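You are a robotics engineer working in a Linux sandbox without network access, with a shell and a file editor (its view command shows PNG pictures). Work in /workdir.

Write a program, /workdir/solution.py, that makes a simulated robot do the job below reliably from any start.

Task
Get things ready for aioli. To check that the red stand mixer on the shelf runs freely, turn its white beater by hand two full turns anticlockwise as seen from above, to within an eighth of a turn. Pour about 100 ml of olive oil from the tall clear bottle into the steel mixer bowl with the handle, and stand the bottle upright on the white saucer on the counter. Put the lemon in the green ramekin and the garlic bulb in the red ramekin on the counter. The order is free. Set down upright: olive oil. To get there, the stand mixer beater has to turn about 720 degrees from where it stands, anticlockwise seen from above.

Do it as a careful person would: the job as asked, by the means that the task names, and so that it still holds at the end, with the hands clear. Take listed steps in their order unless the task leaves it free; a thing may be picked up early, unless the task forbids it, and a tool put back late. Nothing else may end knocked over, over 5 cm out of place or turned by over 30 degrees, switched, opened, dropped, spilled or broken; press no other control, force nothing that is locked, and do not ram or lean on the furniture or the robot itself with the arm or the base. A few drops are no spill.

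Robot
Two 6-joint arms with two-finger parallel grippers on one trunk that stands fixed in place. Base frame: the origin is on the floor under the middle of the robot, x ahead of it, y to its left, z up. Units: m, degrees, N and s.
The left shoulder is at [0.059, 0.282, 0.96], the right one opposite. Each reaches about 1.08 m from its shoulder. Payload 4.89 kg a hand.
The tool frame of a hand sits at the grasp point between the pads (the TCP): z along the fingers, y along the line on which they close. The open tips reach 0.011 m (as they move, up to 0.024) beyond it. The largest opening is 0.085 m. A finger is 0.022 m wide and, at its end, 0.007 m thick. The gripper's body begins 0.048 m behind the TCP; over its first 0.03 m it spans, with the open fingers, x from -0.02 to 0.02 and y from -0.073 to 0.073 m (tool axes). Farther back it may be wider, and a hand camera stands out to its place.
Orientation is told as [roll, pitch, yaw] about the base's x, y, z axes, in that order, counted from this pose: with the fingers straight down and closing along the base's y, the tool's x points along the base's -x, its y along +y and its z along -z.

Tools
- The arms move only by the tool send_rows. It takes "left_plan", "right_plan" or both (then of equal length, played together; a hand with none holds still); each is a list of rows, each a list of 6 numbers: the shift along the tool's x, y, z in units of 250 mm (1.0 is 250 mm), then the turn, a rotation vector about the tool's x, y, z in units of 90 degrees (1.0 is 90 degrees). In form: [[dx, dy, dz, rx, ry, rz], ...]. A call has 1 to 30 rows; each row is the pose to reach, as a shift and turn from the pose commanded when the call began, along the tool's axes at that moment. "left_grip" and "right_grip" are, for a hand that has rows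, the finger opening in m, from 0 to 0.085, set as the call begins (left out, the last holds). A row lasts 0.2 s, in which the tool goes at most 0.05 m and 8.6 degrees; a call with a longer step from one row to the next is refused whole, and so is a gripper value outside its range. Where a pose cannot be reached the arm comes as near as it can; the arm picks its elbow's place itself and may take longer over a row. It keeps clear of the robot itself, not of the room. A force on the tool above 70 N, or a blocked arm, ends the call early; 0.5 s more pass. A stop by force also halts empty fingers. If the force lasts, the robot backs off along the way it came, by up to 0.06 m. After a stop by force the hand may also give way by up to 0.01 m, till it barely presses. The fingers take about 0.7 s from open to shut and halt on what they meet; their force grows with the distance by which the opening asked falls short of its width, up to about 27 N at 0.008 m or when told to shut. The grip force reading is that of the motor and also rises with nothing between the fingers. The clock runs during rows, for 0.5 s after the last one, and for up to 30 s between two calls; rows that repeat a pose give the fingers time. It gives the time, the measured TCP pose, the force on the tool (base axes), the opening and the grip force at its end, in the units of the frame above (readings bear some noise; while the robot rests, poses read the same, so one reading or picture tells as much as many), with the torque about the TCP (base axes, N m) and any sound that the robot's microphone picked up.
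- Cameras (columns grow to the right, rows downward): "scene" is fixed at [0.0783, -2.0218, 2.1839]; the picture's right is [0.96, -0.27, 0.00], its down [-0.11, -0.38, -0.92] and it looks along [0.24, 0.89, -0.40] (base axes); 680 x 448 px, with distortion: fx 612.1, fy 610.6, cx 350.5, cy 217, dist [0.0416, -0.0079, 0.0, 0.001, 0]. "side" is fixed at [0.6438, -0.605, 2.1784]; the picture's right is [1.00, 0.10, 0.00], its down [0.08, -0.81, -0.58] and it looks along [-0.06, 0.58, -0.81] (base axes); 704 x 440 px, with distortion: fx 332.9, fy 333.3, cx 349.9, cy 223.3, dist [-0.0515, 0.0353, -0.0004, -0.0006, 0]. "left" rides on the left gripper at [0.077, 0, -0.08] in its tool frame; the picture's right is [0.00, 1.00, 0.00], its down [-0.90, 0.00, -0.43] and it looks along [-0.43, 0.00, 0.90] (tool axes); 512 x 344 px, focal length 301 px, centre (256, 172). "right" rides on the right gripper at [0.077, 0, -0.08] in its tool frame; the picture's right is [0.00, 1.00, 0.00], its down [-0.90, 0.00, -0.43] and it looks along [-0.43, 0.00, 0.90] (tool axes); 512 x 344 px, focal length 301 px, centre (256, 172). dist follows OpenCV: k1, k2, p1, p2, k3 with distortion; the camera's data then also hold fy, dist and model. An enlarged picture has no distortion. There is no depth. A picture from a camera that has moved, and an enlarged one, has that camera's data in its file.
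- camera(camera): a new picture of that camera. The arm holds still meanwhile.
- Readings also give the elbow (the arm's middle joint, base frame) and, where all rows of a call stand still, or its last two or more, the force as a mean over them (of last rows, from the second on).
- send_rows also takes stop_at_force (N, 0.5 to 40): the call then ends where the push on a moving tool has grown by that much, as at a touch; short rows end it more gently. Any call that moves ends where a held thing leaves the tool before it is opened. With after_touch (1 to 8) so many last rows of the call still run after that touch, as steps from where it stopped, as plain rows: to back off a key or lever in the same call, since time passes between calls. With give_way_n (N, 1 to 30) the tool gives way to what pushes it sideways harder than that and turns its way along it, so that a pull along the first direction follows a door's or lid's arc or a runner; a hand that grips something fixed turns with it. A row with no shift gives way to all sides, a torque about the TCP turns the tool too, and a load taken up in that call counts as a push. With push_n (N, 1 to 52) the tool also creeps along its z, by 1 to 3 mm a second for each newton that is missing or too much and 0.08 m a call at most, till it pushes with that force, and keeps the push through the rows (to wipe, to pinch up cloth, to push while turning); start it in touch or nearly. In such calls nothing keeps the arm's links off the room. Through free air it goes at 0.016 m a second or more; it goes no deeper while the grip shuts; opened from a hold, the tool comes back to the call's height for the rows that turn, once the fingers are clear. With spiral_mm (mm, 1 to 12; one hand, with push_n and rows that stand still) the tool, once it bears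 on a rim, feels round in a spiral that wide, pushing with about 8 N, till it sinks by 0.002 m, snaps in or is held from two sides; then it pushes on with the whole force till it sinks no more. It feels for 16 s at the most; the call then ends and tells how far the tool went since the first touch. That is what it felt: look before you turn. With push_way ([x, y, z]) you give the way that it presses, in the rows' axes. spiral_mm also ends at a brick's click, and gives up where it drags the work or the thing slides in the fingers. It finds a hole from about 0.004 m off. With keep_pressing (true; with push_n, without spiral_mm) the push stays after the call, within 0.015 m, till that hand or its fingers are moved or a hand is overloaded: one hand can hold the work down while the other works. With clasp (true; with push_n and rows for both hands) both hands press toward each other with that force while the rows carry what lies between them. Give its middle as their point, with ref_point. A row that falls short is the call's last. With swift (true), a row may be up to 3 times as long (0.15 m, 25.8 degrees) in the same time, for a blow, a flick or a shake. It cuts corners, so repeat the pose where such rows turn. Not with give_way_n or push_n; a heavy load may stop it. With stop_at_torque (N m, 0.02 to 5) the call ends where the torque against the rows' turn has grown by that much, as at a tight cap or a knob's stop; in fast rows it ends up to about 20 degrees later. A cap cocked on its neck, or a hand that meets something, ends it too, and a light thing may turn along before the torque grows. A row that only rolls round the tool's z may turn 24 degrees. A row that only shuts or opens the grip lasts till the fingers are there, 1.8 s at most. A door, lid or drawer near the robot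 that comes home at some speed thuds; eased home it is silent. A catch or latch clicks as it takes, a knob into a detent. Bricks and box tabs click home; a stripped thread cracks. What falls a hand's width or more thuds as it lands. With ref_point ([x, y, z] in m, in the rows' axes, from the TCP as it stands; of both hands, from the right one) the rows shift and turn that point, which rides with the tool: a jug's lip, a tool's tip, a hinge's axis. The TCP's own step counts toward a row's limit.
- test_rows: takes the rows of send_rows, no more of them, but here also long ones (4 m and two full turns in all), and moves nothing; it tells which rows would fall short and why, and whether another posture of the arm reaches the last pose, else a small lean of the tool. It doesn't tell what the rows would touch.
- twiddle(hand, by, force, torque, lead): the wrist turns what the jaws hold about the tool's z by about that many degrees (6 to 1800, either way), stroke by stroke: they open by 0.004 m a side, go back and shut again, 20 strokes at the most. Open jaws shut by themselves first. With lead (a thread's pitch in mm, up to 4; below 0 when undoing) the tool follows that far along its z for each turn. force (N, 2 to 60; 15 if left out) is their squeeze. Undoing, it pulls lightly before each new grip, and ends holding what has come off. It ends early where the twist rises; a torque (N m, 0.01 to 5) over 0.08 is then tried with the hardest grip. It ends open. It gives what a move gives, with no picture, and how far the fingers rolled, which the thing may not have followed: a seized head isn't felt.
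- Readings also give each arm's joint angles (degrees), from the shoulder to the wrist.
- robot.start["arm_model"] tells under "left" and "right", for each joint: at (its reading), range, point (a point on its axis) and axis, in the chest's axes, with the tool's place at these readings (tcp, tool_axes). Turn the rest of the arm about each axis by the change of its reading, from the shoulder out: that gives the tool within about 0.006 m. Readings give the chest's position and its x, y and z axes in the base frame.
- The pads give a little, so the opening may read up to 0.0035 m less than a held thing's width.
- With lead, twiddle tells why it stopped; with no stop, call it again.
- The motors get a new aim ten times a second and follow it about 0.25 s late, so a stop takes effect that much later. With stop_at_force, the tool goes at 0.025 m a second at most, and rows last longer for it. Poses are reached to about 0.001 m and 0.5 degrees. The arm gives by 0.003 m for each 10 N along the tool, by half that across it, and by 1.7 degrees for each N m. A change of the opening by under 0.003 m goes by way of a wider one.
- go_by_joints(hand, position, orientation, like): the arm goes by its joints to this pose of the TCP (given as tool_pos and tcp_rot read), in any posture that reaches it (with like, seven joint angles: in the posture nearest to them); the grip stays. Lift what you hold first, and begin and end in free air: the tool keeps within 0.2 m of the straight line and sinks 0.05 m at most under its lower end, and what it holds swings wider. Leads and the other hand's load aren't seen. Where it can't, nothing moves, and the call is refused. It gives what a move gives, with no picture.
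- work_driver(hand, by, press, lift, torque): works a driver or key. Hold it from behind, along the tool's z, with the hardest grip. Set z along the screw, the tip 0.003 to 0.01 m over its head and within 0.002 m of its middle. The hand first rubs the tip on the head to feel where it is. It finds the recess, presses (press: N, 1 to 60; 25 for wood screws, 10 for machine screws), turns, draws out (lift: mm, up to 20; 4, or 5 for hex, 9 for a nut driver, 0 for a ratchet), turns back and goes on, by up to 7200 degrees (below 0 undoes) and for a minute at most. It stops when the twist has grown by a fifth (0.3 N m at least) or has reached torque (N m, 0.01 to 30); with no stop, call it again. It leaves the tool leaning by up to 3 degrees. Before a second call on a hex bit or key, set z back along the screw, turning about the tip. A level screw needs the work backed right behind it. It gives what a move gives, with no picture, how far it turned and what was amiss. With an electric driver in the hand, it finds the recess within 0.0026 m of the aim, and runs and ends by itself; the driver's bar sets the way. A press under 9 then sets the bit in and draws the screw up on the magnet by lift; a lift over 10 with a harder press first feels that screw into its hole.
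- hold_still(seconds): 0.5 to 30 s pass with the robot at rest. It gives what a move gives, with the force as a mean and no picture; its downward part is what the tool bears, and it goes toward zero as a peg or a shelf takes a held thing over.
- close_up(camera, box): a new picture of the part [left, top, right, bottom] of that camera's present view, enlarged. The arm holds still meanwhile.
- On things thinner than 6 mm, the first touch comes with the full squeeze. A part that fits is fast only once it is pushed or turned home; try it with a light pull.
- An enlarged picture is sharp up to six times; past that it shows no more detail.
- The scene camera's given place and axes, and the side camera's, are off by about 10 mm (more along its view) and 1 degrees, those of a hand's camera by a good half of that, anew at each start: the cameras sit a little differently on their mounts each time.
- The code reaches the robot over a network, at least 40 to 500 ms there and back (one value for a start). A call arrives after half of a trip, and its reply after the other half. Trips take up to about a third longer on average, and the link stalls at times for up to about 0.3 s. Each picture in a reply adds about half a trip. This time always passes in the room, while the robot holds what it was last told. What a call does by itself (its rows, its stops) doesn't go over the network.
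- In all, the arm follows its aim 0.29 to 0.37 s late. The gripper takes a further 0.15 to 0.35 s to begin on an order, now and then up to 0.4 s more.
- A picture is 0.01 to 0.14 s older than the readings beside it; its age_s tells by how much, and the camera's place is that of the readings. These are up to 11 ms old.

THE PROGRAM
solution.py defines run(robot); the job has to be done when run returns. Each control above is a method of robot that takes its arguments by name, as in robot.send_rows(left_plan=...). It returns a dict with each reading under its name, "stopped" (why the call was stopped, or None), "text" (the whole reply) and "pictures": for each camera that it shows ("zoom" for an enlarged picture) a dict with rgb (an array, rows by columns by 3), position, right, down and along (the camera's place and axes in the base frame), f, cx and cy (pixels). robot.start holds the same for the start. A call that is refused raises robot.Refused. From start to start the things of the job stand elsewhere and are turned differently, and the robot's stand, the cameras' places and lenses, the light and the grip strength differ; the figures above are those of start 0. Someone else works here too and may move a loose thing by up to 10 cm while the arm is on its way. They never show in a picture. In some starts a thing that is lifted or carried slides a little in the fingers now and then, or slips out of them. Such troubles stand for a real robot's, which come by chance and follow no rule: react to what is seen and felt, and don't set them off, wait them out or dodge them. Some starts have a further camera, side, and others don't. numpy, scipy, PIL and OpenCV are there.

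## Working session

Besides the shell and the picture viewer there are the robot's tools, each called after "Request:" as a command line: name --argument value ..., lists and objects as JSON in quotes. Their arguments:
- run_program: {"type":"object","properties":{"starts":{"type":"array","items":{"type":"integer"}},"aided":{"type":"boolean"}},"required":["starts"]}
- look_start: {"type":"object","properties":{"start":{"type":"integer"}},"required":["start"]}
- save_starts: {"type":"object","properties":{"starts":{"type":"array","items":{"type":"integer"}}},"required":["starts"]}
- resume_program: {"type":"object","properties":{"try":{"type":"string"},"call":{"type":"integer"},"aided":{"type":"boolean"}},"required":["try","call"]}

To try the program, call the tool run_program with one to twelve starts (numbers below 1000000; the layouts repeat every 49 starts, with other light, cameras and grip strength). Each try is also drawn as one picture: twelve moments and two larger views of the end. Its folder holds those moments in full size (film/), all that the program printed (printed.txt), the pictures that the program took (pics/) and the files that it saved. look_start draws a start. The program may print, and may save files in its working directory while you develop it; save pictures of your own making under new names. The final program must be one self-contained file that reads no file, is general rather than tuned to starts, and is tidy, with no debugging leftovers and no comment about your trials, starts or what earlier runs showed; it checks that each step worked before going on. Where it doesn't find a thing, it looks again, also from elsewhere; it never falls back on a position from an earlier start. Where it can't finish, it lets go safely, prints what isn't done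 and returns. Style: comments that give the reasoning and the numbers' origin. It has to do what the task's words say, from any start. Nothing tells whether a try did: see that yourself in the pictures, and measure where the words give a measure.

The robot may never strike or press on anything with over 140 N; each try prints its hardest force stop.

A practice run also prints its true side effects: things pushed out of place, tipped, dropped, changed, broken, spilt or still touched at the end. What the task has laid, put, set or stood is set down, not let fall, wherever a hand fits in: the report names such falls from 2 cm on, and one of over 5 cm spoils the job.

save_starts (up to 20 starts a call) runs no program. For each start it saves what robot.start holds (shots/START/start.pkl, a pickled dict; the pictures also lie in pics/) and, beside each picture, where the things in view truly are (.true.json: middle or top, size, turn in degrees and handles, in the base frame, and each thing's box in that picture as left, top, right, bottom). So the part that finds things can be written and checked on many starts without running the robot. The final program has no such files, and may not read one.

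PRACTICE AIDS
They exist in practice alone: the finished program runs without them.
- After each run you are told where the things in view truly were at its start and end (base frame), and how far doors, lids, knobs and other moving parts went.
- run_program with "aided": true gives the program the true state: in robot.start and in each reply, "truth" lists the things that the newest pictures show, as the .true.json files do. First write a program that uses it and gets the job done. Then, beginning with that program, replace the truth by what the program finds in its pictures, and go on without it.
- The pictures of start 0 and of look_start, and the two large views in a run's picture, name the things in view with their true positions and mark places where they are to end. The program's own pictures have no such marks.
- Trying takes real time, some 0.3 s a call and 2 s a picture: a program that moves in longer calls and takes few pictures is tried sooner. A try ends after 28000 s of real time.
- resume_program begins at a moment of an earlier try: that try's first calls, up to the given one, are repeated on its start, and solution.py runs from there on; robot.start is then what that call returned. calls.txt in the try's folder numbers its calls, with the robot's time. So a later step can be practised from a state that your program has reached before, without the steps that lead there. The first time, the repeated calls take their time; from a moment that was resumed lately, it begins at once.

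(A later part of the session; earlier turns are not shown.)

Request:
run_program --starts '[159,160,161,162,163,164,165,166,167,168,169,170]' --aided false

```text
start 159: the program ran to its end; ended at 531 s after 156 calls; force stops 0; side effects: none; picture: runs/023_start159/film.png
truly, at the start (base frame, m): stand mixer beater middle [0.85, 0.27, 1.526], turned to 0.0 degrees (shut 0.0, open 180.0); olive oil bottle middle [0.51, 0.22, 1.022], turned -90.0 degrees; mixer bowl middle [0.639, 0.413, 0.945], turned 90.0 degrees; saucer middle [0.538, -0.079, 0.882], turned -96.0 degrees; lemon middle [0.51, -0.432, 0.898], turned -141.0 degrees; ramekin middle [0.722, -0.044, 0.896], turned 88.0 degrees; garlic bulb middle [0.525, 0.138, 0.896], turned 72.0 degrees; ramekin middle [0.918, 0.139, 0.896], turned 34.0 degrees; drinking water tap spout middle [0.76, 0.135, 1.039], turned to 0.0 degrees (shut 0.0, open 60.0); mixer plug middle [0.831, 0.476, 1.416], turned 90.0 degrees
truly, at the end (base frame, m): stand mixer beater middle [0.85, 0.27, 1.526], turned to 727.2 degrees (shut 0.0, open 180.0); olive oil bottle middle [0.537, -0.079, 1.036], turned -104.0 degrees; mixer bowl middle [0.639, 0.413, 0.945], turned 90.0 degrees; saucer middle [0.538, -0.079, 0.882], turned -96.0 degrees; lemon middle [0.729, -0.045, 0.914], turned -141.0 degrees; ramekin middle [0.722, -0.044, 0.896], turned 88.0 degrees; garlic bulb middle [0.918, 0.148, 0.904], turned 28.0 degrees; ramekin middle [0.918, 0.139, 0.896], turned 34.0 degrees
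truly, parts that move: stand mixer beater turns from 0 (shut) to 180 (open) degrees: 0 at the start, 0 to 727.2 on the way, 727.2 at the end; drinking water tap spout turns from 0 (shut) to 60 (open) degrees: 0 at the start, 0 to 0 on the way, 0 at the end; drinking water tap lever turns from 0 (shut) to 40 (open) degrees: 0 at the start, 0 to 0 on the way, 0 at the end; mixer tap spout turns from 0 (shut) to 60 (open) degrees: 0 at the start, 0 to 0 on the way, 0 at the end; stand mixer head turns from 0 (shut) to 50 (open) degrees: -0 at the start, -0 to -0 on the way, -0 at the end; stand mixer speed dial turns from 0 (shut) to 120 (open) degrees: 0 at the start, 0 to 0 on the way, 0 at the end; corner cupboard drawer slides from 0 (shut) to 470 (open) mm: 0 at the start, 0 to 0 on the way, 0 at the end
Done: the beater has turned 725 degrees
Done: the lemon is in the green ramekin
Done: the garlic is in the red ramekin
Done: 108 ml of oil are in the bowl, and the bottle stands on the saucer

start 160: the program ran to its end; ended at 541 s after 167 calls; force stops 0; side effects: none; picture: runs/023_start160/film.png
truly, at the start (base frame, m): stand mixer beater middle [0.8, 0.27, 1.526], turned to 0.0 degrees (shut 0.0, open 180.0); olive oil bottle middle [0.46, 0.22, 1.022], turned -90.0 degrees; mixer bowl middle [0.584, 0.424, 0.945], turned 123.0 degrees; saucer middle [0.488, -0.064, 0.882], turned 83.0 degrees; lemon middle [0.473, -0.291, 0.898], turned -100.0 degrees; ramekin middle [0.708, -0.027, 0.896], turned 66.0 degrees; garlic bulb middle [0.508, 0.116, 0.896], turned -118.0 degrees; ramekin middle [0.977, -0.126, 0.896], turned 157.0 degrees; drinking water tap spout middle [0.71, 0.135, 1.039], turned to 0.0 degrees (shut 0.0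, open 60.0); mixer plug middle [0.781, 0.476, 1.416], turned 90.0 degrees; paper towel roll middle [0.85, 0.387, 1.019], turned -90.0 degrees; dinner plate middle [0.89, -0.25, 1.409], turned -90.0 degrees; dinner plate middle [0.89, -0.251, 1.423], turned -90.0 degrees; drinking water tap lever middle [0.754, 0.075, 0.939], turned to 0.0 degrees (shut 0.0, open 40.0); dinner plate middle [0.89, -0.249, 1.438], turned -90.0 degrees; dinner plate middle [0.89, -0.25, 1.452], turned -90.0 degrees
truly, at the end (base frame, m): stand mixer beater middle [0.8, 0.27, 1.526], turned to 728.2 degrees (shut 0.0, open 180.0); olive oil bottle middle [0.483, -0.065, 1.036], turned -135.0 degrees; mixer bowl middle [0.584, 0.424, 0.945], turned 123.0 degrees; saucer middle [0.488, -0.064, 0.882], turned 83.0 degrees; lemon middle [0.715, -0.026, 0.918], turned 24.0 degrees; ramekin middle [0.708, -0.027, 0.896], turned 66.0 degrees; garlic bulb middle [0.988, -0.126, 0.904], turned -85.0 degrees; ramekin middle [0.977, -0.126, 0.896], turned 157.0 degrees
truly, parts that move: stand mixer beater turns from 0 (shut) to 180 (open) degrees: 0 at the start, 0 to 728.2 on the way, 728.2 at the end; drinking water tap spout turns from 0 (shut) to 60 (open) degrees: 0 at the start, 0 to 0 on the way, 0 at the end; drinking water tap lever turns from 0 (shut) to 40 (open) degrees: 0 at the start, 0 to 0 on the way, 0 at the end; stand mixer head turns from 0 (shut) to 50 (open) degrees: -0 at the start, -0 to -0 on the way, -0 at the end; stand mixer speed dial turns from 0 (shut) to 120 (open) degrees: 0 at the start, 0 to 0 on the way, 0 at the end; corner cupboard drawer slides from 0 (shut) to 470 (open) mm: 0 at the start, 0 to 0 on the way, 0 at the end; mixer tap spout turns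 from 0 (shut) to 60 (open) degrees: 0 at the start, 0 to 0 on the way, 0 at the end; tap lever turns from 0 (shut) to 40 (open) degrees: 0 at the start, 0 to 0 on the way, 0 at the end
Done: the beater has turned 728 degrees
Done: the lemon is in the green ramekin
Done: the garlic is in the red ramekin
Done: 100 ml of oil are in the bowl, and the bottle stands on the saucer

start 161: the program ran to its end; ended at 529 s after 157 calls; force stops 0; side effects: none; picture: runs/023_start161/film.png
truly, at the start (base frame, m): stand mixer beater middle [0.8, 0.27, 1.526], turned to 0.0 degrees (shut 0.0, open 180.0); olive oil bottle middle [0.461, 0.186, 1.022], turned -161.0 degrees; mixer bowl middle [0.562, 0.446, 0.945], turned 141.0 degrees; saucer middle [0.51, -0.08, 0.882], turned -90.0 degrees; lemon middle [0.486, -0.39, 0.898], turned 72.0 degrees; ramekin middle [0.678, -0.021, 0.896], turned 14.0 degrees; garlic bulb middle [0.509, 0.073, 0.896], turned 138.0 degrees; ramekin middle [0.962, -0.037, 0.896], turned -151.0 degrees; drinking water tap spout middle [0.71, 0.135, 1.039], turned to 0.0 degrees (shut 0.0, open 60.0); mixer plug middle [0.781, 0.476, 1.416], turned 90.0 degrees; paper towel roll middle [0.85, 0.387, 1.019], turned -90.0 degrees; dinner plate middle [0.89, -0.25, 1.409], turned -90.0 degrees; dinner plate middle [0.89, -0.251, 1.423], turned -90.0 degrees; drinking water tap lever middle [0.754, 0.075, 0.939], turned to 0.0 degrees (shut 0.0, open 40.0); dinner plate middle [0.89, -0.249, 1.438], turned -90.0 degrees; dinner plate middle [0.89, -0.25, 1.452], turned -90.0 degrees
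truly, at the end (base frame, m): stand mixer beater middle [0.8, 0.27, 1.526], turned to 725.5 degrees (shut 0.0, open 180.0); olive oil bottle middle [0.514, -0.08, 1.036], turned 159.0 degrees; mixer bowl middle [0.562, 0.446, 0.945], turned 141.0 degrees; saucer middle [0.51, -0.08, 0.882], turned -90.0 degrees; lemon middle [0.678, -0.023, 0.907], turned 28.0 degrees; ramekin middle [0.678, -0.021, 0.896], turned 14.0 degrees; garlic bulb middle [0.971, -0.034, 0.904], turned 89.0 degrees; ramekin middle [0.962, -0.037, 0.896], turned -151.0 degrees
truly, parts that move: stand mixer beater turns from 0 (shut) to 180 (open) degrees: 0 at the start, 0 to 725.5 on the way, 725.5 at the end; drinking water tap spout turns from 0 (shut) to 60 (open) degrees: 0 at the start, 0 to 0 on the way, 0 at the end; drinking water tap lever turns from 0 (shut) to 40 (open) degrees: 0 at the start, 0 to 0 on the way, 0 at the end; stand mixer head turns from 0 (shut) to 50 (open) degrees: -0 at the start, -0 to -0 on the way, -0 at the end; stand mixer speed dial turns from 0 (shut) to 120 (open) degrees: 0 at the start, 0 to 0 on the way, 0 at the end; corner cupboard drawer slides from 0 (shut) to 470 (open) mm: 0 at the start, 0 to 0 on the way, 0 at the end
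Done: the beater has turned 725 degrees
Done: the lemon is in the green ramekin
Done: the garlic is in the red ramekin
Done: 107 ml of oil are in the bowl, and the bottle stands on the saucer

start 162: the program ran to its end; ended at 505 s after 155 calls; force stops 0; side effects: none; picture: runs/023_start162/film.png
truly, at the start (base frame, m): stand mixer beater middle [0.8, 0.27, 1.526], turned to 0.0 degrees (shut 0.0, open 180.0); olive oil bottle middle [0.487, 0.207, 1.022], turned -65.0 degrees; mixer bowl middle [0.5, 0.429, 0.945], turned -37.0 degrees; saucer middle [0.479, -0.124, 0.882], turned -2.0 degrees; lemon middle [0.46, -0.429, 0.898], turned 14.0 degrees; ramekin middle [0.821, -0.076, 0.896], turned 121.0 degrees; garlic bulb middle [0.496, 0.045, 0.896], turned -86.0 degrees; ramekin middle [0.944, 0.068, 0.896], turned 128.0 degrees; drinking water tap spout middle [0.71, 0.135, 1.039], turned to 0.0 degrees (shut 0.0, open 60.0); mixer plug middle [0.781, 0.476, 1.416], turned 90.0 degrees; paper towel roll middle [0.85, 0.387, 1.019], turned -90.0 degrees; dinner plate middle [0.89, -0.25, 1.409], turned -90.0 degrees; dinner plate middle [0.89, -0.251, 1.423], turned -90.0 degrees; drinking water tap lever middle [0.754, 0.075, 0.939], turned to 0.0 degrees (shut 0.0, open 40.0); dinner plate middle [0.89, -0.249, 1.438], turned -90.0 degrees; dinner plate middle [0.89, -0.25, 1.452], turned -90.0 degrees
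truly, at the end (base frame, m): stand mixer beater middle [0.8, 0.27, 1.526], turned to 726.7 degrees (shut 0.0, open 180.0); olive oil bottle middle [0.48, -0.123, 1.036], turned -110.0 degrees; mixer bowl middle [0.5, 0.429, 0.945], turned -37.0 degrees; saucer middle [0.479, -0.124, 0.882], turned -2.0 degrees; lemon middle [0.822, -0.077, 0.909], turned 79.0 degrees; ramekin middle [0.821, -0.076, 0.896], turned 121.0 degrees; garlic bulb middle [0.953, 0.073, 0.904], turned -135.0 degrees; ramekin middle [0.944, 0.068, 0.896], turned 128.0 degrees
truly, parts that move: stand mixer beater turns from 0 (shut) to 180 (open) degrees: 0 at the start, 0 to 726.7 on the way, 726.7 at the end; drinking water tap spout turns from 0 (shut) to 60 (open) degrees: 0 at the start, 0 to 0 on the way, 0 at the end; drinking water tap lever turns from 0 (shut) to 40 (open) degrees: 0 at the start, 0 to 0 on the way, 0 at the end; stand mixer head turns from 0 (shut) to 50 (open) degrees: -0 at the start, -0 to -0 on the way, -0 at the end; stand mixer speed dial turns from 0 (shut) to 120 (open) degrees: 0 at the start, 0 to 0 on the way, 0 at the end; mixer tap spout turns from 0 (shut) to 60 (open) degrees: 0 at the start, 0 to 0 on the way, 0 at the end; corner cupboard drawer slides from 0 (shut) to 470 (open) mm: 0 at the start, 0 to 0 on the way, 0 at the end
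Done: the beater has turned 725 degrees
Done: the lemon is in the green ramekin
Done: the garlic is in the red ramekin
Done: 105 ml of oil are in the bowl, and the bottle stands on the saucer

start 163: the program ran to its end; ended at 553 s after 159 calls; force stops 0; side effects: none; picture: runs/023_start163/film.png
truly, at the start (base frame, m): stand mixer beater middle [0.8, 0.27, 1.526], turned to 0.0 degrees (shut 0.0, open 180.0); olive oil bottle middle [0.474, 0.177, 1.022], turned 90.0 degrees; mixer bowl middle [0.553, 0.422, 0.945], turned 163.0 degrees; saucer middle [0.51, -0.08, 0.882], turned -90.0 degrees; lemon middle [0.418, -0.228, 0.898], turned -10.0 degrees; ramekin middle [0.697, -0.024, 0.896], turned -171.0 degrees; garlic bulb middle [0.484, 0.056, 0.896], turned 166.0 degrees; ramekin middle [0.87, 0.083, 0.896], turned -91.0 degrees; drinking water tap spout middle [0.71, 0.135, 1.039], turned to 0.0 degrees (shut 0.0, open 60.0); mixer plug middle [0.781, 0.476, 1.416], turned 90.0 degrees; paper towel roll middle [0.85, 0.387, 1.019], turned -90.0 degrees; dinner plate middle [0.89, -0.25, 1.409], turned -90.0 degrees; dinner plate middle [0.89, -0.251, 1.423], turned -90.0 degrees; drinking water tap lever middle [0.754, 0.075, 0.939], turned to 0.0 degrees (shut 0.0, open 40.0); dinner plate middle [0.89, -0.249, 1.438], turned -90.0 degrees; dinner plate middle [0.89, -0.25, 1.452], turned -90.0 degrees
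truly, at the end (base frame, m): stand mixer beater middle [0.8, 0.27, 1.526], turned to 730.5 degrees (shut 0.0, open 180.0); olive oil bottle middle [0.513, -0.083, 1.036], turned 52.0 degrees; mixer bowl middle [0.553, 0.422, 0.945], turned 163.0 degrees; saucer middle [0.51, -0.08, 0.882], turned -90.0 degrees; lemon middle [0.7, -0.019, 0.918], turned 63.0 degrees; ramekin middle [0.697, -0.024, 0.896], turned -171.0 degrees; garlic bulb middle [0.873, 0.084, 0.904], turned 105.0 degrees; ramekin middle [0.87, 0.083, 0.896], turned -91.0 degrees
truly, parts that move: stand mixer beater turns from 0 (shut) to 180 (open) degrees: 0 at the start, 0 to 730.5 on the way, 730.5 at the end; drinking water tap spout turns from 0 (shut) to 60 (open) degrees: 0 at the start, 0 to 0 on the way, 0 at the end; drinking water tap lever turns from 0 (shut) to 40 (open) degrees: 0 at the start, 0 to 0 on the way, 0 at the end; stand mixer head turns from 0 (shut) to 50 (open) degrees: -0 at the start, -0 to -0 on the way, -0 at the end; stand mixer speed dial turns from 0 (shut) to 120 (open) degrees: 0 at the start, 0 to 0 on the way, 0 at the end; corner cupboard drawer slides from 0 (shut) to 470 (open) mm: 0 at the start, 0 to 0 on the way, 0 at the end
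Done: the beater has turned 728 degrees
Done: the lemon is in the green ramekin
Done: the garlic is in the red ramekin
Done: 99 ml of oil are in the bowl, and the bottle stands on the saucer

start 164: the program ran to its end; ended at 526 s after 152 calls; force stops 0; side effects: none; picture: runs/023_start164/film.png
truly, at the start (base frame, m): stand mixer beater middle [0.8, 0.32, 1.526], turned to 0.0 degrees (shut 0.0, open 180.0); olive oil bottle middle [0.426, 0.34, 1.022], turned 149.0 degrees; mixer bowl middle [0.643, 0.472, 0.945], turned 95.0 degrees; saucer middle [0.527, -0.045, 0.882], turned 178.0 degrees; lemon middle [0.469, -0.296, 0.898], turned -157.0 degrees; ramekin middle [0.707, -0.05, 0.896], turned -31.0 degrees; garlic bulb middle [0.523, 0.183, 0.896], turned -149.0 degrees; ramekin middle [0.898, 0.024, 0.896], turned -58.0 degrees; drinking water tap spout middle [0.71, 0.185, 1.039], turned to 0.0 degrees (shut 0.0, open 60.0); drinking water tap lever middle [0.754, 0.125, 0.939], turned to 0.0 degrees (shut 0.0, open 40.0); mixer plug middle [0.781, 0.526, 1.416], turned 90.0 degrees; dinner plate middle [0.89, -0.2, 1.409], turned -90.0 degrees; paper towel roll middle [0.85, 0.437, 1.019], turned -90.0 degrees; dinner plate middle [0.89, -0.201, 1.423], turned -90.0 degrees; dinner plate middle [0.89, -0.199, 1.438], turned -90.0 degrees; dinner plate middle [0.89, -0.2, 1.452], turned -90.0 degrees
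truly, at the end (base frame, m): stand mixer beater middle [0.8, 0.32, 1.526], turned to 725.6 degrees (shut 0.0, open 180.0); olive oil bottle middle [0.528, -0.046, 1.036], turned 124.0 degrees; mixer bowl middle [0.643, 0.472, 0.945], turned 95.0 degrees; saucer middle [0.527, -0.045, 0.882], turned 178.0 degrees; lemon middle [0.713, -0.054, 0.914], turned -154.0 degrees; ramekin middle [0.707, -0.05, 0.896], turned -31.0 degrees; garlic bulb middle [0.901, 0.031, 0.904], turned -99.0 degrees; ramekin middle [0.898, 0.024, 0.896], turned -58.0 degrees
truly, parts that move: stand mixer beater turns from 0 (shut) to 180 (open) degrees: 0 at the start, 0 to 725.6 on the way, 725.6 at the end; drinking water tap spout turns from 0 (shut) to 60 (open) degrees: 0 at the start, 0 to 0 on the way, 0 at the end; drinking water tap lever turns from 0 (shut) to 40 (open) degrees: 0 at the start, 0 to 0 on the way, 0 at the end; stand mixer head turns from 0 (shut) to 50 (open) degrees: -0 at the start, -0 to -0 on the way, -0 at the end; stand mixer speed dial turns from 0 (shut) to 120 (open) degrees: 0 at the start, 0 to 0 on the way, 0 at the end; corner cupboard drawer slides from 0 (shut) to 470 (open) mm: 0 at the start, 0 to 0 on the way, 0 at the end
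Done: the beater has turned 724 degrees
Done: the lemon is in the green ramekin
Done: the garlic is in the red ramekin
Done: 102 ml of oil are in the bowl, and the bottle stands on the saucer

start 165: the program ran to its end; ended at 552 s after 157 calls; force stops 0; side effects: none; picture: runs/023_start165/film.png
truly, at the start (base frame, m): stand mixer beater middle [0.75, 0.42, 1.526], turned to 0.0 degrees (shut 0.0, open 180.0); olive oil bottle middle [0.392, 0.343, 1.022], turned 25.0 degrees; mixer bowl middle [0.528, 0.582, 0.945], turned 58.0 degrees; saucer middle [0.442, 0.089, 0.882], turned -3.0 degrees; lemon middle [0.407, -0.271, 0.898], turned -96.0 degrees; ramekin middle [0.615, 0.045, 0.896], turned -144.0 degrees; garlic bulb middle [0.467, 0.232, 0.896], turned 146.0 degrees; ramekin middle [0.953, 0.168, 0.896], turned -9.0 degrees; drinking water tap spout middle [0.66, 0.285, 1.039], turned to 0.0 degrees (shut 0.0, open 60.0); drinking water tap lever middle [0.704, 0.225, 0.939], turned to 0.0 degrees (shut 0.0, open 40.0); mixer tap spout middle [0.874, -0.37, 1.14], turned to 0.0 degrees (shut 0.0, open 60.0); salad plate middle [0.84, -0.375, 1.409], turned -90.0 degrees; salad plate middle [0.84, -0.376, 1.423], turned -90.0 degrees; salad plate middle [0.84, -0.374, 1.438], turned -90.0 degrees; salad plate middle [0.84, -0.375, 1.452], turned -90.0 degrees; salad plate middle [0.84, -0.376, 1.466], turned -90.0 degrees
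truly, at the end (base frame, m): stand mixer beater middle [0.75, 0.42, 1.526], turned to 724.3 degrees (shut 0.0, open 180.0); olive oil bottle middle [0.44, 0.091, 1.036], turned -46.0 degrees; mixer bowl middle [0.528, 0.582, 0.945], turned 58.0 degrees; saucer middle [0.442, 0.089, 0.882], turned -3.0 degrees; lemon middle [0.616, 0.05, 0.915], turned -102.0 degrees; ramekin middle [0.615, 0.045, 0.896], turned -144.0 degrees; garlic bulb middle [0.954, 0.177, 0.91], turned 89.0 degrees; ramekin middle [0.953, 0.168, 0.896], turned -8.0 degrees; drinking water tap spout middle [0.66, 0.285, 1.039], turned to 0.0 degrees (shut 0.0, open 60.0)
truly, parts that move: stand mixer beater turns from 0 (shut) to 180 (open) degrees: 0 at the start, 0 to 724.3 on the way, 724.3 at the end; drinking water tap spout turns from 0 (shut) to 60 (open) degrees: 0 at the start, 0 to 0 on the way, 0 at the end; drinking water tap lever turns from 0 (shut) to 40 (open) degrees: 0 at the start, 0 to 0 on the way, 0 at the end; mixer tap spout turns from 0 (shut) to 60 (open) degrees: 0 at the start, 0 to 0 on the way, 0 at the end; stand mixer head turns from 0 (shut) to 50 (open) degrees: -0 at the start, -0 to -0 on the way, -0 at the end; stand mixer speed dial turns from 0 (shut) to 120 (open) degrees: 0 at the start, 0 to 0 on the way, 0 at the end; corner cupboard drawer slides from 0 (shut) to 470 (open) mm: 0 at the start, 0 to 0 on the way, 0 at the end
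Done: the beater has turned 724 degrees
Done: the lemon is in the green ramekin
Done: the garlic is in the red ramekin
Done: 108 ml of oil are in the bowl, and the bottle stands on the saucer

start 166: the program ran to its end; ended at 557 s after 159 calls; force stops 0; side effects: none; picture: runs/023_start166/film.png
truly, at the start (base frame, m): stand mixer beater middle [0.8, 0.27, 1.526], turned to 0.0 degrees (shut 0.0, open 180.0); olive oil bottle middle [0.46, 0.22, 1.022], turned -90.0 degrees; mixer bowl middle [0.555, 0.44, 0.945], turned 93.0 degrees; saucer middle [0.525, -0.085, 0.882], turned 101.0 degrees; lemon middle [0.436, -0.322, 0.898], turned 16.0 degrees; ramekin middle [0.69, -0.08, 0.896], turned -90.0 degrees; garlic bulb middle [0.514, 0.094, 0.896], turned 109.0 degrees; ramekin middle [0.856, 0.145, 0.896], turned -85.0 degrees; drinking water tap spout middle [0.71, 0.135, 1.039], turned to 0.0 degrees (shut 0.0, open 60.0); mixer plug middle [0.781, 0.476, 1.416], turned 90.0 degrees; paper towel roll middle [0.85, 0.387, 1.019], turned -90.0 degrees; dinner plate middle [0.89, -0.25, 1.409], turned -90.0 degrees; dinner plate middle [0.89, -0.251, 1.423], turned -90.0 degrees; drinking water tap lever middle [0.754, 0.075, 0.939], turned to 0.0 degrees (shut 0.0, open 40.0); dinner plate middle [0.89, -0.249, 1.438], turned -90.0 degrees; dinner plate middle [0.89, -0.25, 1.452], turned -90.0 degrees
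truly, at the end (base frame, m): stand mixer beater middle [0.8, 0.27, 1.526], turned to 721.9 degrees (shut 0.0, open 180.0); olive oil bottle middle [0.525, -0.083, 1.036], turned -105.0 degrees; mixer bowl middle [0.555, 0.44, 0.945], turned 93.0 degrees; saucer middle [0.525, -0.085, 0.882], turned 101.0 degrees; lemon middle [0.693, -0.078, 0.913], turned -133.0 degrees; ramekin middle [0.69, -0.08, 0.896], turned -90.0 degrees; garlic bulb middle [0.862, 0.148, 0.909], turned -47.0 degrees; ramekin middle [0.856, 0.145, 0.896], turned -85.0 degrees
truly, parts that move: stand mixer beater turns from 0 (shut) to 180 (open) degrees: 0 at the start, 0 to 721.9 on the way, 721.9 at the end; drinking water tap spout turns from 0 (shut) to 60 (open) degrees: 0 at the start, 0 to 0 on the way, 0 at the end; drinking water tap lever turns from 0 (shut) to 40 (open) degrees: 0 at the start, 0 to 0 on the way, 0 at the end; stand mixer head turns from 0 (shut) to 50 (open) degrees: -0 at the start, -0 to -0 on the way, -0 at the end; stand mixer speed dial turns from 0 (shut) to 120 (open) degrees: 0 at the start, 0 to 0 on the way, 0 at the end; corner cupboard drawer slides from 0 (shut) to 470 (open) mm: 0 at the start, 0 to 0 on the way, 0 at the end; mixer tap spout turns from 0 (shut) to 60 (open) degrees: 0 at the start, 0 to 0 on the way, 0 at the end
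Done: the beater has turned 722 degrees
Done: the lemon is in the green ramekin
Done: the garlic is in the red ramekin
Done: 101 ml of oil are in the bowl, and the bottle stands on the saucer

start 167: the program ran to its end; ended at 519 s after 153 calls; force stops 0; side effects: none; picture: runs/023_start167/film.png
truly, at the start (base frame, m): stand mixer beater middle [0.75, 0.27, 1.526], turned to 0.0 degrees (shut 0.0, open 180.0); olive oil bottle middle [0.41, 0.22, 1.022], turned -90.0 degrees; mixer bowl middle [0.482, 0.395, 0.945], turned 88.0 degrees; saucer middle [0.509, -0.1, 0.882], turned 76.0 degrees; lemon middle [0.372, -0.323, 0.898], turned 137.0 degrees; ramekin middle [0.726, -0.146, 0.896], turned 178.0 degrees; garlic bulb middle [0.398, 0.11, 0.896], turned 163.0 degrees; ramekin middle [0.965, -0.091, 0.896], turned 147.0 degrees; drinking water tap spout middle [0.66, 0.135, 1.039], turned to 0.0 degrees (shut 0.0, open 60.0); mixer plug middle [0.731, 0.476, 1.416], turned 90.0 degrees; paper towel roll middle [0.8, 0.387, 1.019], turned -90.0 degrees; dinner plate middle [0.84, -0.25, 1.409], turned -90.0 degrees; dinner plate middle [0.84, -0.251, 1.423], turned -90.0 degrees; dinner plate middle [0.84, -0.249, 1.438], turned -90.0 degrees; dinner plate middle [0.84, -0.25, 1.452], turned -90.0 degrees; dinner plate middle [0.84, -0.251, 1.466], turned -90.0 degrees
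truly, at the end (base frame, m): stand mixer beater middle [0.75, 0.27, 1.526], turned to 726.8 degrees (shut 0.0, open 180.0); olive oil bottle middle [0.509, -0.099, 1.036], turned -139.0 degrees; mixer bowl middle [0.482, 0.395, 0.945], turned 88.0 degrees; saucer middle [0.509, -0.1, 0.882], turned 75.0 degrees; lemon middle [0.733, -0.15, 0.914], turned -157.0 degrees; ramekin middle [0.726, -0.146, 0.896], turned 178.0 degrees; garlic bulb middle [0.975, -0.095, 0.904], turned -150.0 degrees; ramekin middle [0.965, -0.091, 0.896], turned 147.0 degrees; drinking water tap spout middle [0.66, 0.135, 1.039], turned to 0.0 degrees (shut 0.0, open 60.0)
truly, parts that move: stand mixer beater turns from 0 (shut) to 180 (open) degrees: 0 at the start, 0 to 726.8 on the way, 726.8 at the end; drinking water tap spout turns from 0 (shut) to 60 (open) degrees: 0 at the start, 0 to 0 on the way, 0 at the end; mixer tap spout turns from 0 (shut) to 60 (open) degrees: 0 at the start, 0 to 0 on the way, 0 at the end; drinking water tap lever turns from 0 (shut) to 40 (open) degrees: 0 at the start, 0 to 0 on the way, 0 at the end; stand mixer head turns from 0 (shut) to 50 (open) degrees: -0 at the start, -0 to -0 on the way, -0 at the end; stand mixer speed dial turns from 0 (shut) to 120 (open) degrees: 0 at the start, 0 to 0 on the way, 0 at the end; tap lever turns from 0 (shut) to 40 (open) degrees: 0 at the start, 0 to 0 on the way, 0 at the end; corner cupboard drawer slides from 0 (shut) to 470 (open) mm: 0 at the start, 0 to 0 on the way, 0 at the end
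Done: the beater has turned 726 degrees
Done: the lemon is in the green ramekin
Done: the garlic is in the red ramekin
Done: 101 ml of oil are in the bowl, and the bottle stands on the saucer

start 168: the program ran to its end; ended at 535 s after 151 calls; force stops 0; side effects: none; picture: runs/023_start168/film.png
truly, at the start (base frame, m): stand mixer beater middle [0.85, 0.32, 1.526], turned to 0.0 degrees (shut 0.0, open 180.0); olive oil bottle middle [0.499, 0.323, 1.022], turned -173.0 degrees; mixer bowl middle [0.685, 0.477, 0.945], turned 76.0 degrees; saucer middle [0.505, -0.005, 0.882], turned -174.0 degrees; lemon middle [0.526, -0.386, 0.898], turned 3.0 degrees; ramekin middle [0.713, -0.017, 0.896], turned 178.0 degrees; garlic bulb middle [0.471, 0.177, 0.896], turned 139.0 degrees; ramekin middle [0.976, 0.002, 0.896], turned -175.0 degrees; drinking water tap spout middle [0.76, 0.185, 1.039], turned to 0.0 degrees (shut 0.0, open 60.0); drinking water tap lever middle [0.804, 0.125, 0.939], turned to 0.0 degrees (shut 0.0, open 40.0); mixer plug middle [0.831, 0.526, 1.416], turned 90.0 degrees
truly, at the end (base frame, m): stand mixer beater middle [0.85, 0.32, 1.526], turned to 719.7 degrees (shut 0.0, open 180.0); olive oil bottle middle [0.507, -0.006, 1.036], turned 151.0 degrees; mixer bowl middle [0.685, 0.477, 0.945], turned 76.0 degrees; saucer middle [0.505, -0.005, 0.882], turned -174.0 degrees; lemon middle [0.709, -0.021, 0.915], turned 39.0 degrees; ramekin middle [0.713, -0.017, 0.896], turned 178.0 degrees; garlic bulb middle [0.983, 0.009, 0.904], turned -149.0 degrees; ramekin middle [0.976, 0.002, 0.896], turned -175.0 degrees
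truly, parts that move: stand mixer beater turns from 0 (shut) to 180 (open) degrees: 0 at the start, 0 to 719.7 on the way, 719.7 at the end; drinking water tap spout turns from 0 (shut) to 60 (open) degrees: 0 at the start, 0 to 0 on the way, 0 at the end; drinking water tap lever turns from 0 (shut) to 40 (open) degrees: 0 at the start, 0 to 0 on the way, 0 at the end; stand mixer head turns from 0 (shut) to 50 (open) degrees: -0 at the start, -0 to -0 on the way, -0 at the end; stand mixer speed dial turns from 0 (shut) to 120 (open) degrees: 0 at the start, 0 to 0 on the way, 0 at the end; corner cupboard drawer slides from 0 (shut) to 470 (open) mm: 0 at the start, 0 to 0 on the way, 0 at the end
Done: the beater has turned 720 degrees
Done: the lemon is in the green ramekin
Done: the garlic is in the red ramekin
Done: 101 ml of oil are in the bowl, and the bottle stands on the saucer

start 169: the program ran to its end; ended at 530 s after 159 calls; force stops 0; side effects: none; picture: runs/023_start169/film.png
truly, at the start (base frame, m): stand mixer beater middle [0.75, 0.32, 1.526], turned to 0.0 degrees (shut 0.0, open 180.0); olive oil bottle middle [0.458, 0.28, 1.022], turned -6.0 degrees; mixer bowl middle [0.553, 0.448, 0.945], turned 3.0 degrees; saucer middle [0.62, -0.014, 0.882], turned -175.0 degrees; lemon middle [0.412, -0.36, 0.898], turned -145.0 degrees; ramekin middle [0.799, 0.05, 0.896], turned -169.0 degrees; garlic bulb middle [0.472, 0.13, 0.896], turned 45.0 degrees; ramekin middle [0.96, 0.03, 0.896], turned -95.0 degrees; drinking water tap spout middle [0.66, 0.185, 1.039], turned to 0.0 degrees (shut 0.0, open 60.0); dinner plate middle [0.84, -0.2, 1.409], turned -90.0 degrees; drinking water tap lever middle [0.704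, 0.125, 0.939], turned to 0.0 degrees (shut 0.0, open 40.0); mixer plug middle [0.731, 0.526, 1.416], turned 90.0 degrees; dinner plate middle [0.84, -0.201, 1.423], turned -90.0 degrees; paper towel roll middle [0.8, 0.437, 1.019], turned -90.0 degrees; dinner plate middle [0.84, -0.199, 1.438], turned -90.0 degrees; dinner plate middle [0.84, -0.2, 1.452], turned -90.0 degrees
truly, at the end (base frame, m): stand mixer beater middle [0.75, 0.32, 1.526], turned to 718.6 degrees (shut 0.0, open 180.0); olive oil bottle middle [0.618, -0.011, 1.036], turned -16.0 degrees; mixer bowl middle [0.553, 0.448, 0.945], turned 3.0 degrees; saucer middle [0.62, -0.014, 0.882], turned -175.0 degrees; lemon middle [0.805, 0.046, 0.914], turned -161.0 degrees; ramekin middle [0.799, 0.05, 0.896], turned -169.0 degrees; garlic bulb middle [0.971, 0.029, 0.905], turned -44.0 degrees; ramekin middle [0.96, 0.03, 0.896], turned -95.0 degrees; drinking water tap spout middle [0.66, 0.185, 1.039], turned to 0.0 degrees (shut 0.0, open 60.0)
truly, parts that move: stand mixer beater turns from 0 (shut) to 180 (open) degrees: 0 at the start, 0 to 718.6 on the way, 718.6 at the end; drinking water tap spout turns from 0 (shut) to 60 (open) degrees: 0 at the start, 0 to 0 on the way, 0 at the end; drinking water tap lever turns from 0 (shut) to 40 (open) degrees: 0 at the start, 0 to 0 on the way, 0 at the end; mixer tap spout turns from 0 (shut) to 60 (open) degrees: 0 at the start, 0 to 0 on the way, 0 at the end; stand mixer head turns from 0 (shut) to 50 (open) degrees: -0 at the start, -0 to -0 on the way, -0 at the end; stand mixer speed dial turns from 0 (shut) to 120 (open) degrees: 0 at the start, 0 to 0 on the way, 0 at the end; corner cupboard drawer slides from 0 (shut) to 470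 (open) mm: 0 at the start, 0 to 0 on the way, 0 at the end
Done: the beater has turned 719 degrees
Done: the lemon is in the green ramekin
Done: the garlic is in the red ramekin
Done: 106 ml of oil are in the bowl, and the bottle stands on the saucer

start 170: the program ran to its end; ended at 7 s after 1 calls; force stops 0; side effects: oil bottle is still touched; mixer bowl is still touched; picture: runs/023_start170/film.png
truly, at the start (base frame, m): stand mixer beater middle [0.75, 0.27, 1.526], turned to 0.0 degrees (shut 0.0, open 180.0); olive oil bottle middle [0.369, 0.222, 1.022], turned -84.0 degrees; mixer bowl middle [0.414, 0.405, 0.951], turned 83.0 degrees; saucer middle [0.46, -0.08, 0.882], turned -90.0 degrees; lemon middle [0.371, -0.359, 0.898], turned 131.0 degrees; ramekin middle [0.769, -0.082, 0.896], turned 169.0 degrees; garlic bulb middle [0.445, 0.067, 0.896], turned -138.0 degrees; ramekin middle [0.941, -0.107, 0.896], turned 87.0 degrees; corner cupboard drawer middle [0.592, 0.271, 0.717], slid to 0.0 (shut 0.0, open 0.47); drinking water tap spout middle [0.66, 0.135, 1.039], turned to 0.0 degrees (shut 0.0, open 60.0); drinking water tap lever middle [0.704, 0.075, 0.939], turned to 0.0 degrees (shut 0.0, open 40.0)
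truly, at the end (base frame, m): stand mixer beater middle [0.75, 0.27, 1.526], turned to 0.0 degrees (shut 0.0, open 180.0); olive oil bottle middle [0.369, 0.222, 1.022], turned -84.0 degrees; mixer bowl middle [0.415, 0.408, 0.949], turned 82.0 degrees; saucer middle [0.46, -0.08, 0.882], turned -90.0 degrees; lemon middle [0.371, -0.359, 0.898], turned 131.0 degrees; ramekin middle [0.769, -0.082, 0.896], turned 169.0 degrees; garlic bulb middle [0.445, 0.067, 0.896], turned -138.0 degrees; ramekin middle [0.941, -0.107, 0.896], turned 87.0 degrees; corner cupboard drawer middle [0.592, 0.271, 0.717], slid to 0.0 (shut 0.0, open 0.47); drinking water tap spout middle [0.66, 0.135, 1.039], turned to 0.0 degrees (shut 0.0, open 60.0); drinking water tap lever middle [0.704, 0.075, 0.939], turned to 0.0 degrees (shut 0.0, open 40.0)
truly, parts that move: stand mixer beater turns from 0 (shut) to 180 (open) degrees: 0 at the start, 0 to 0 on the way, 0 at the end; corner cupboard drawer slides from 0 (shut) to 470 (open) mm: 0 at the start, 0 to 0 on the way, 0 at the end; drinking water tap spout turns from 0 (shut) to 60 (open) degrees: 0 at the start, 0 to 0 on the way, 0 at the end; drinking water tap lever turns from 0 (shut) to 40 (open) degrees: 0 at the start, 0 to 0 on the way, 0 at the end
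Cannot go on: the left hand is caught in something, which any move would drag along
Not done: turn the beater
Not done: put the lemon in the green ramekin
Not done: put the garlic in the red ramekin
Not done: pour the oil and stand the bottle on the saucer
```

```bash
cd /workdir; md5sum solution.py; ls runs/023_start170 runs/023_start170/*/; cat runs/023_start170/calls.txt; ls runs | grep -E "start(23|72|170)$"; ls shots | tr '\n' ' '
```

```text
11cc94e5cfda49992110078425d684f0  solution.py
runs/023_start170:
calls.txt
film
film.png
pics
printed.txt
solution.py

runs/023_start170/film/:
00_0s.png
01_0s.png
02_0s.png
03_7s.png
04_7s.png
05_7s.png
06_7s.png
07_7s.png
08_7s.png
09_7s.png
10_7s.png
11_7s.png

runs/023_start170/pics/:
000_left.json
000_left.png
000_right.json
000_right.png
000_scene.json
000_scene.png
000_side.json
000_side.png
1 7.1 s send_rows
011_start23
012_start72
015_start23
016_start23
017_start23
023_start170
0 1 10 11 12 13 133 14 15 16 17 18 19 2 20 21 22 23 24 25 26 27 28 29 3 30 31 32 33 34 35 36 37 38 39 4 40 41 42 43 44 45 46 47 48 49 5 58 6 7 8 84 9 
```

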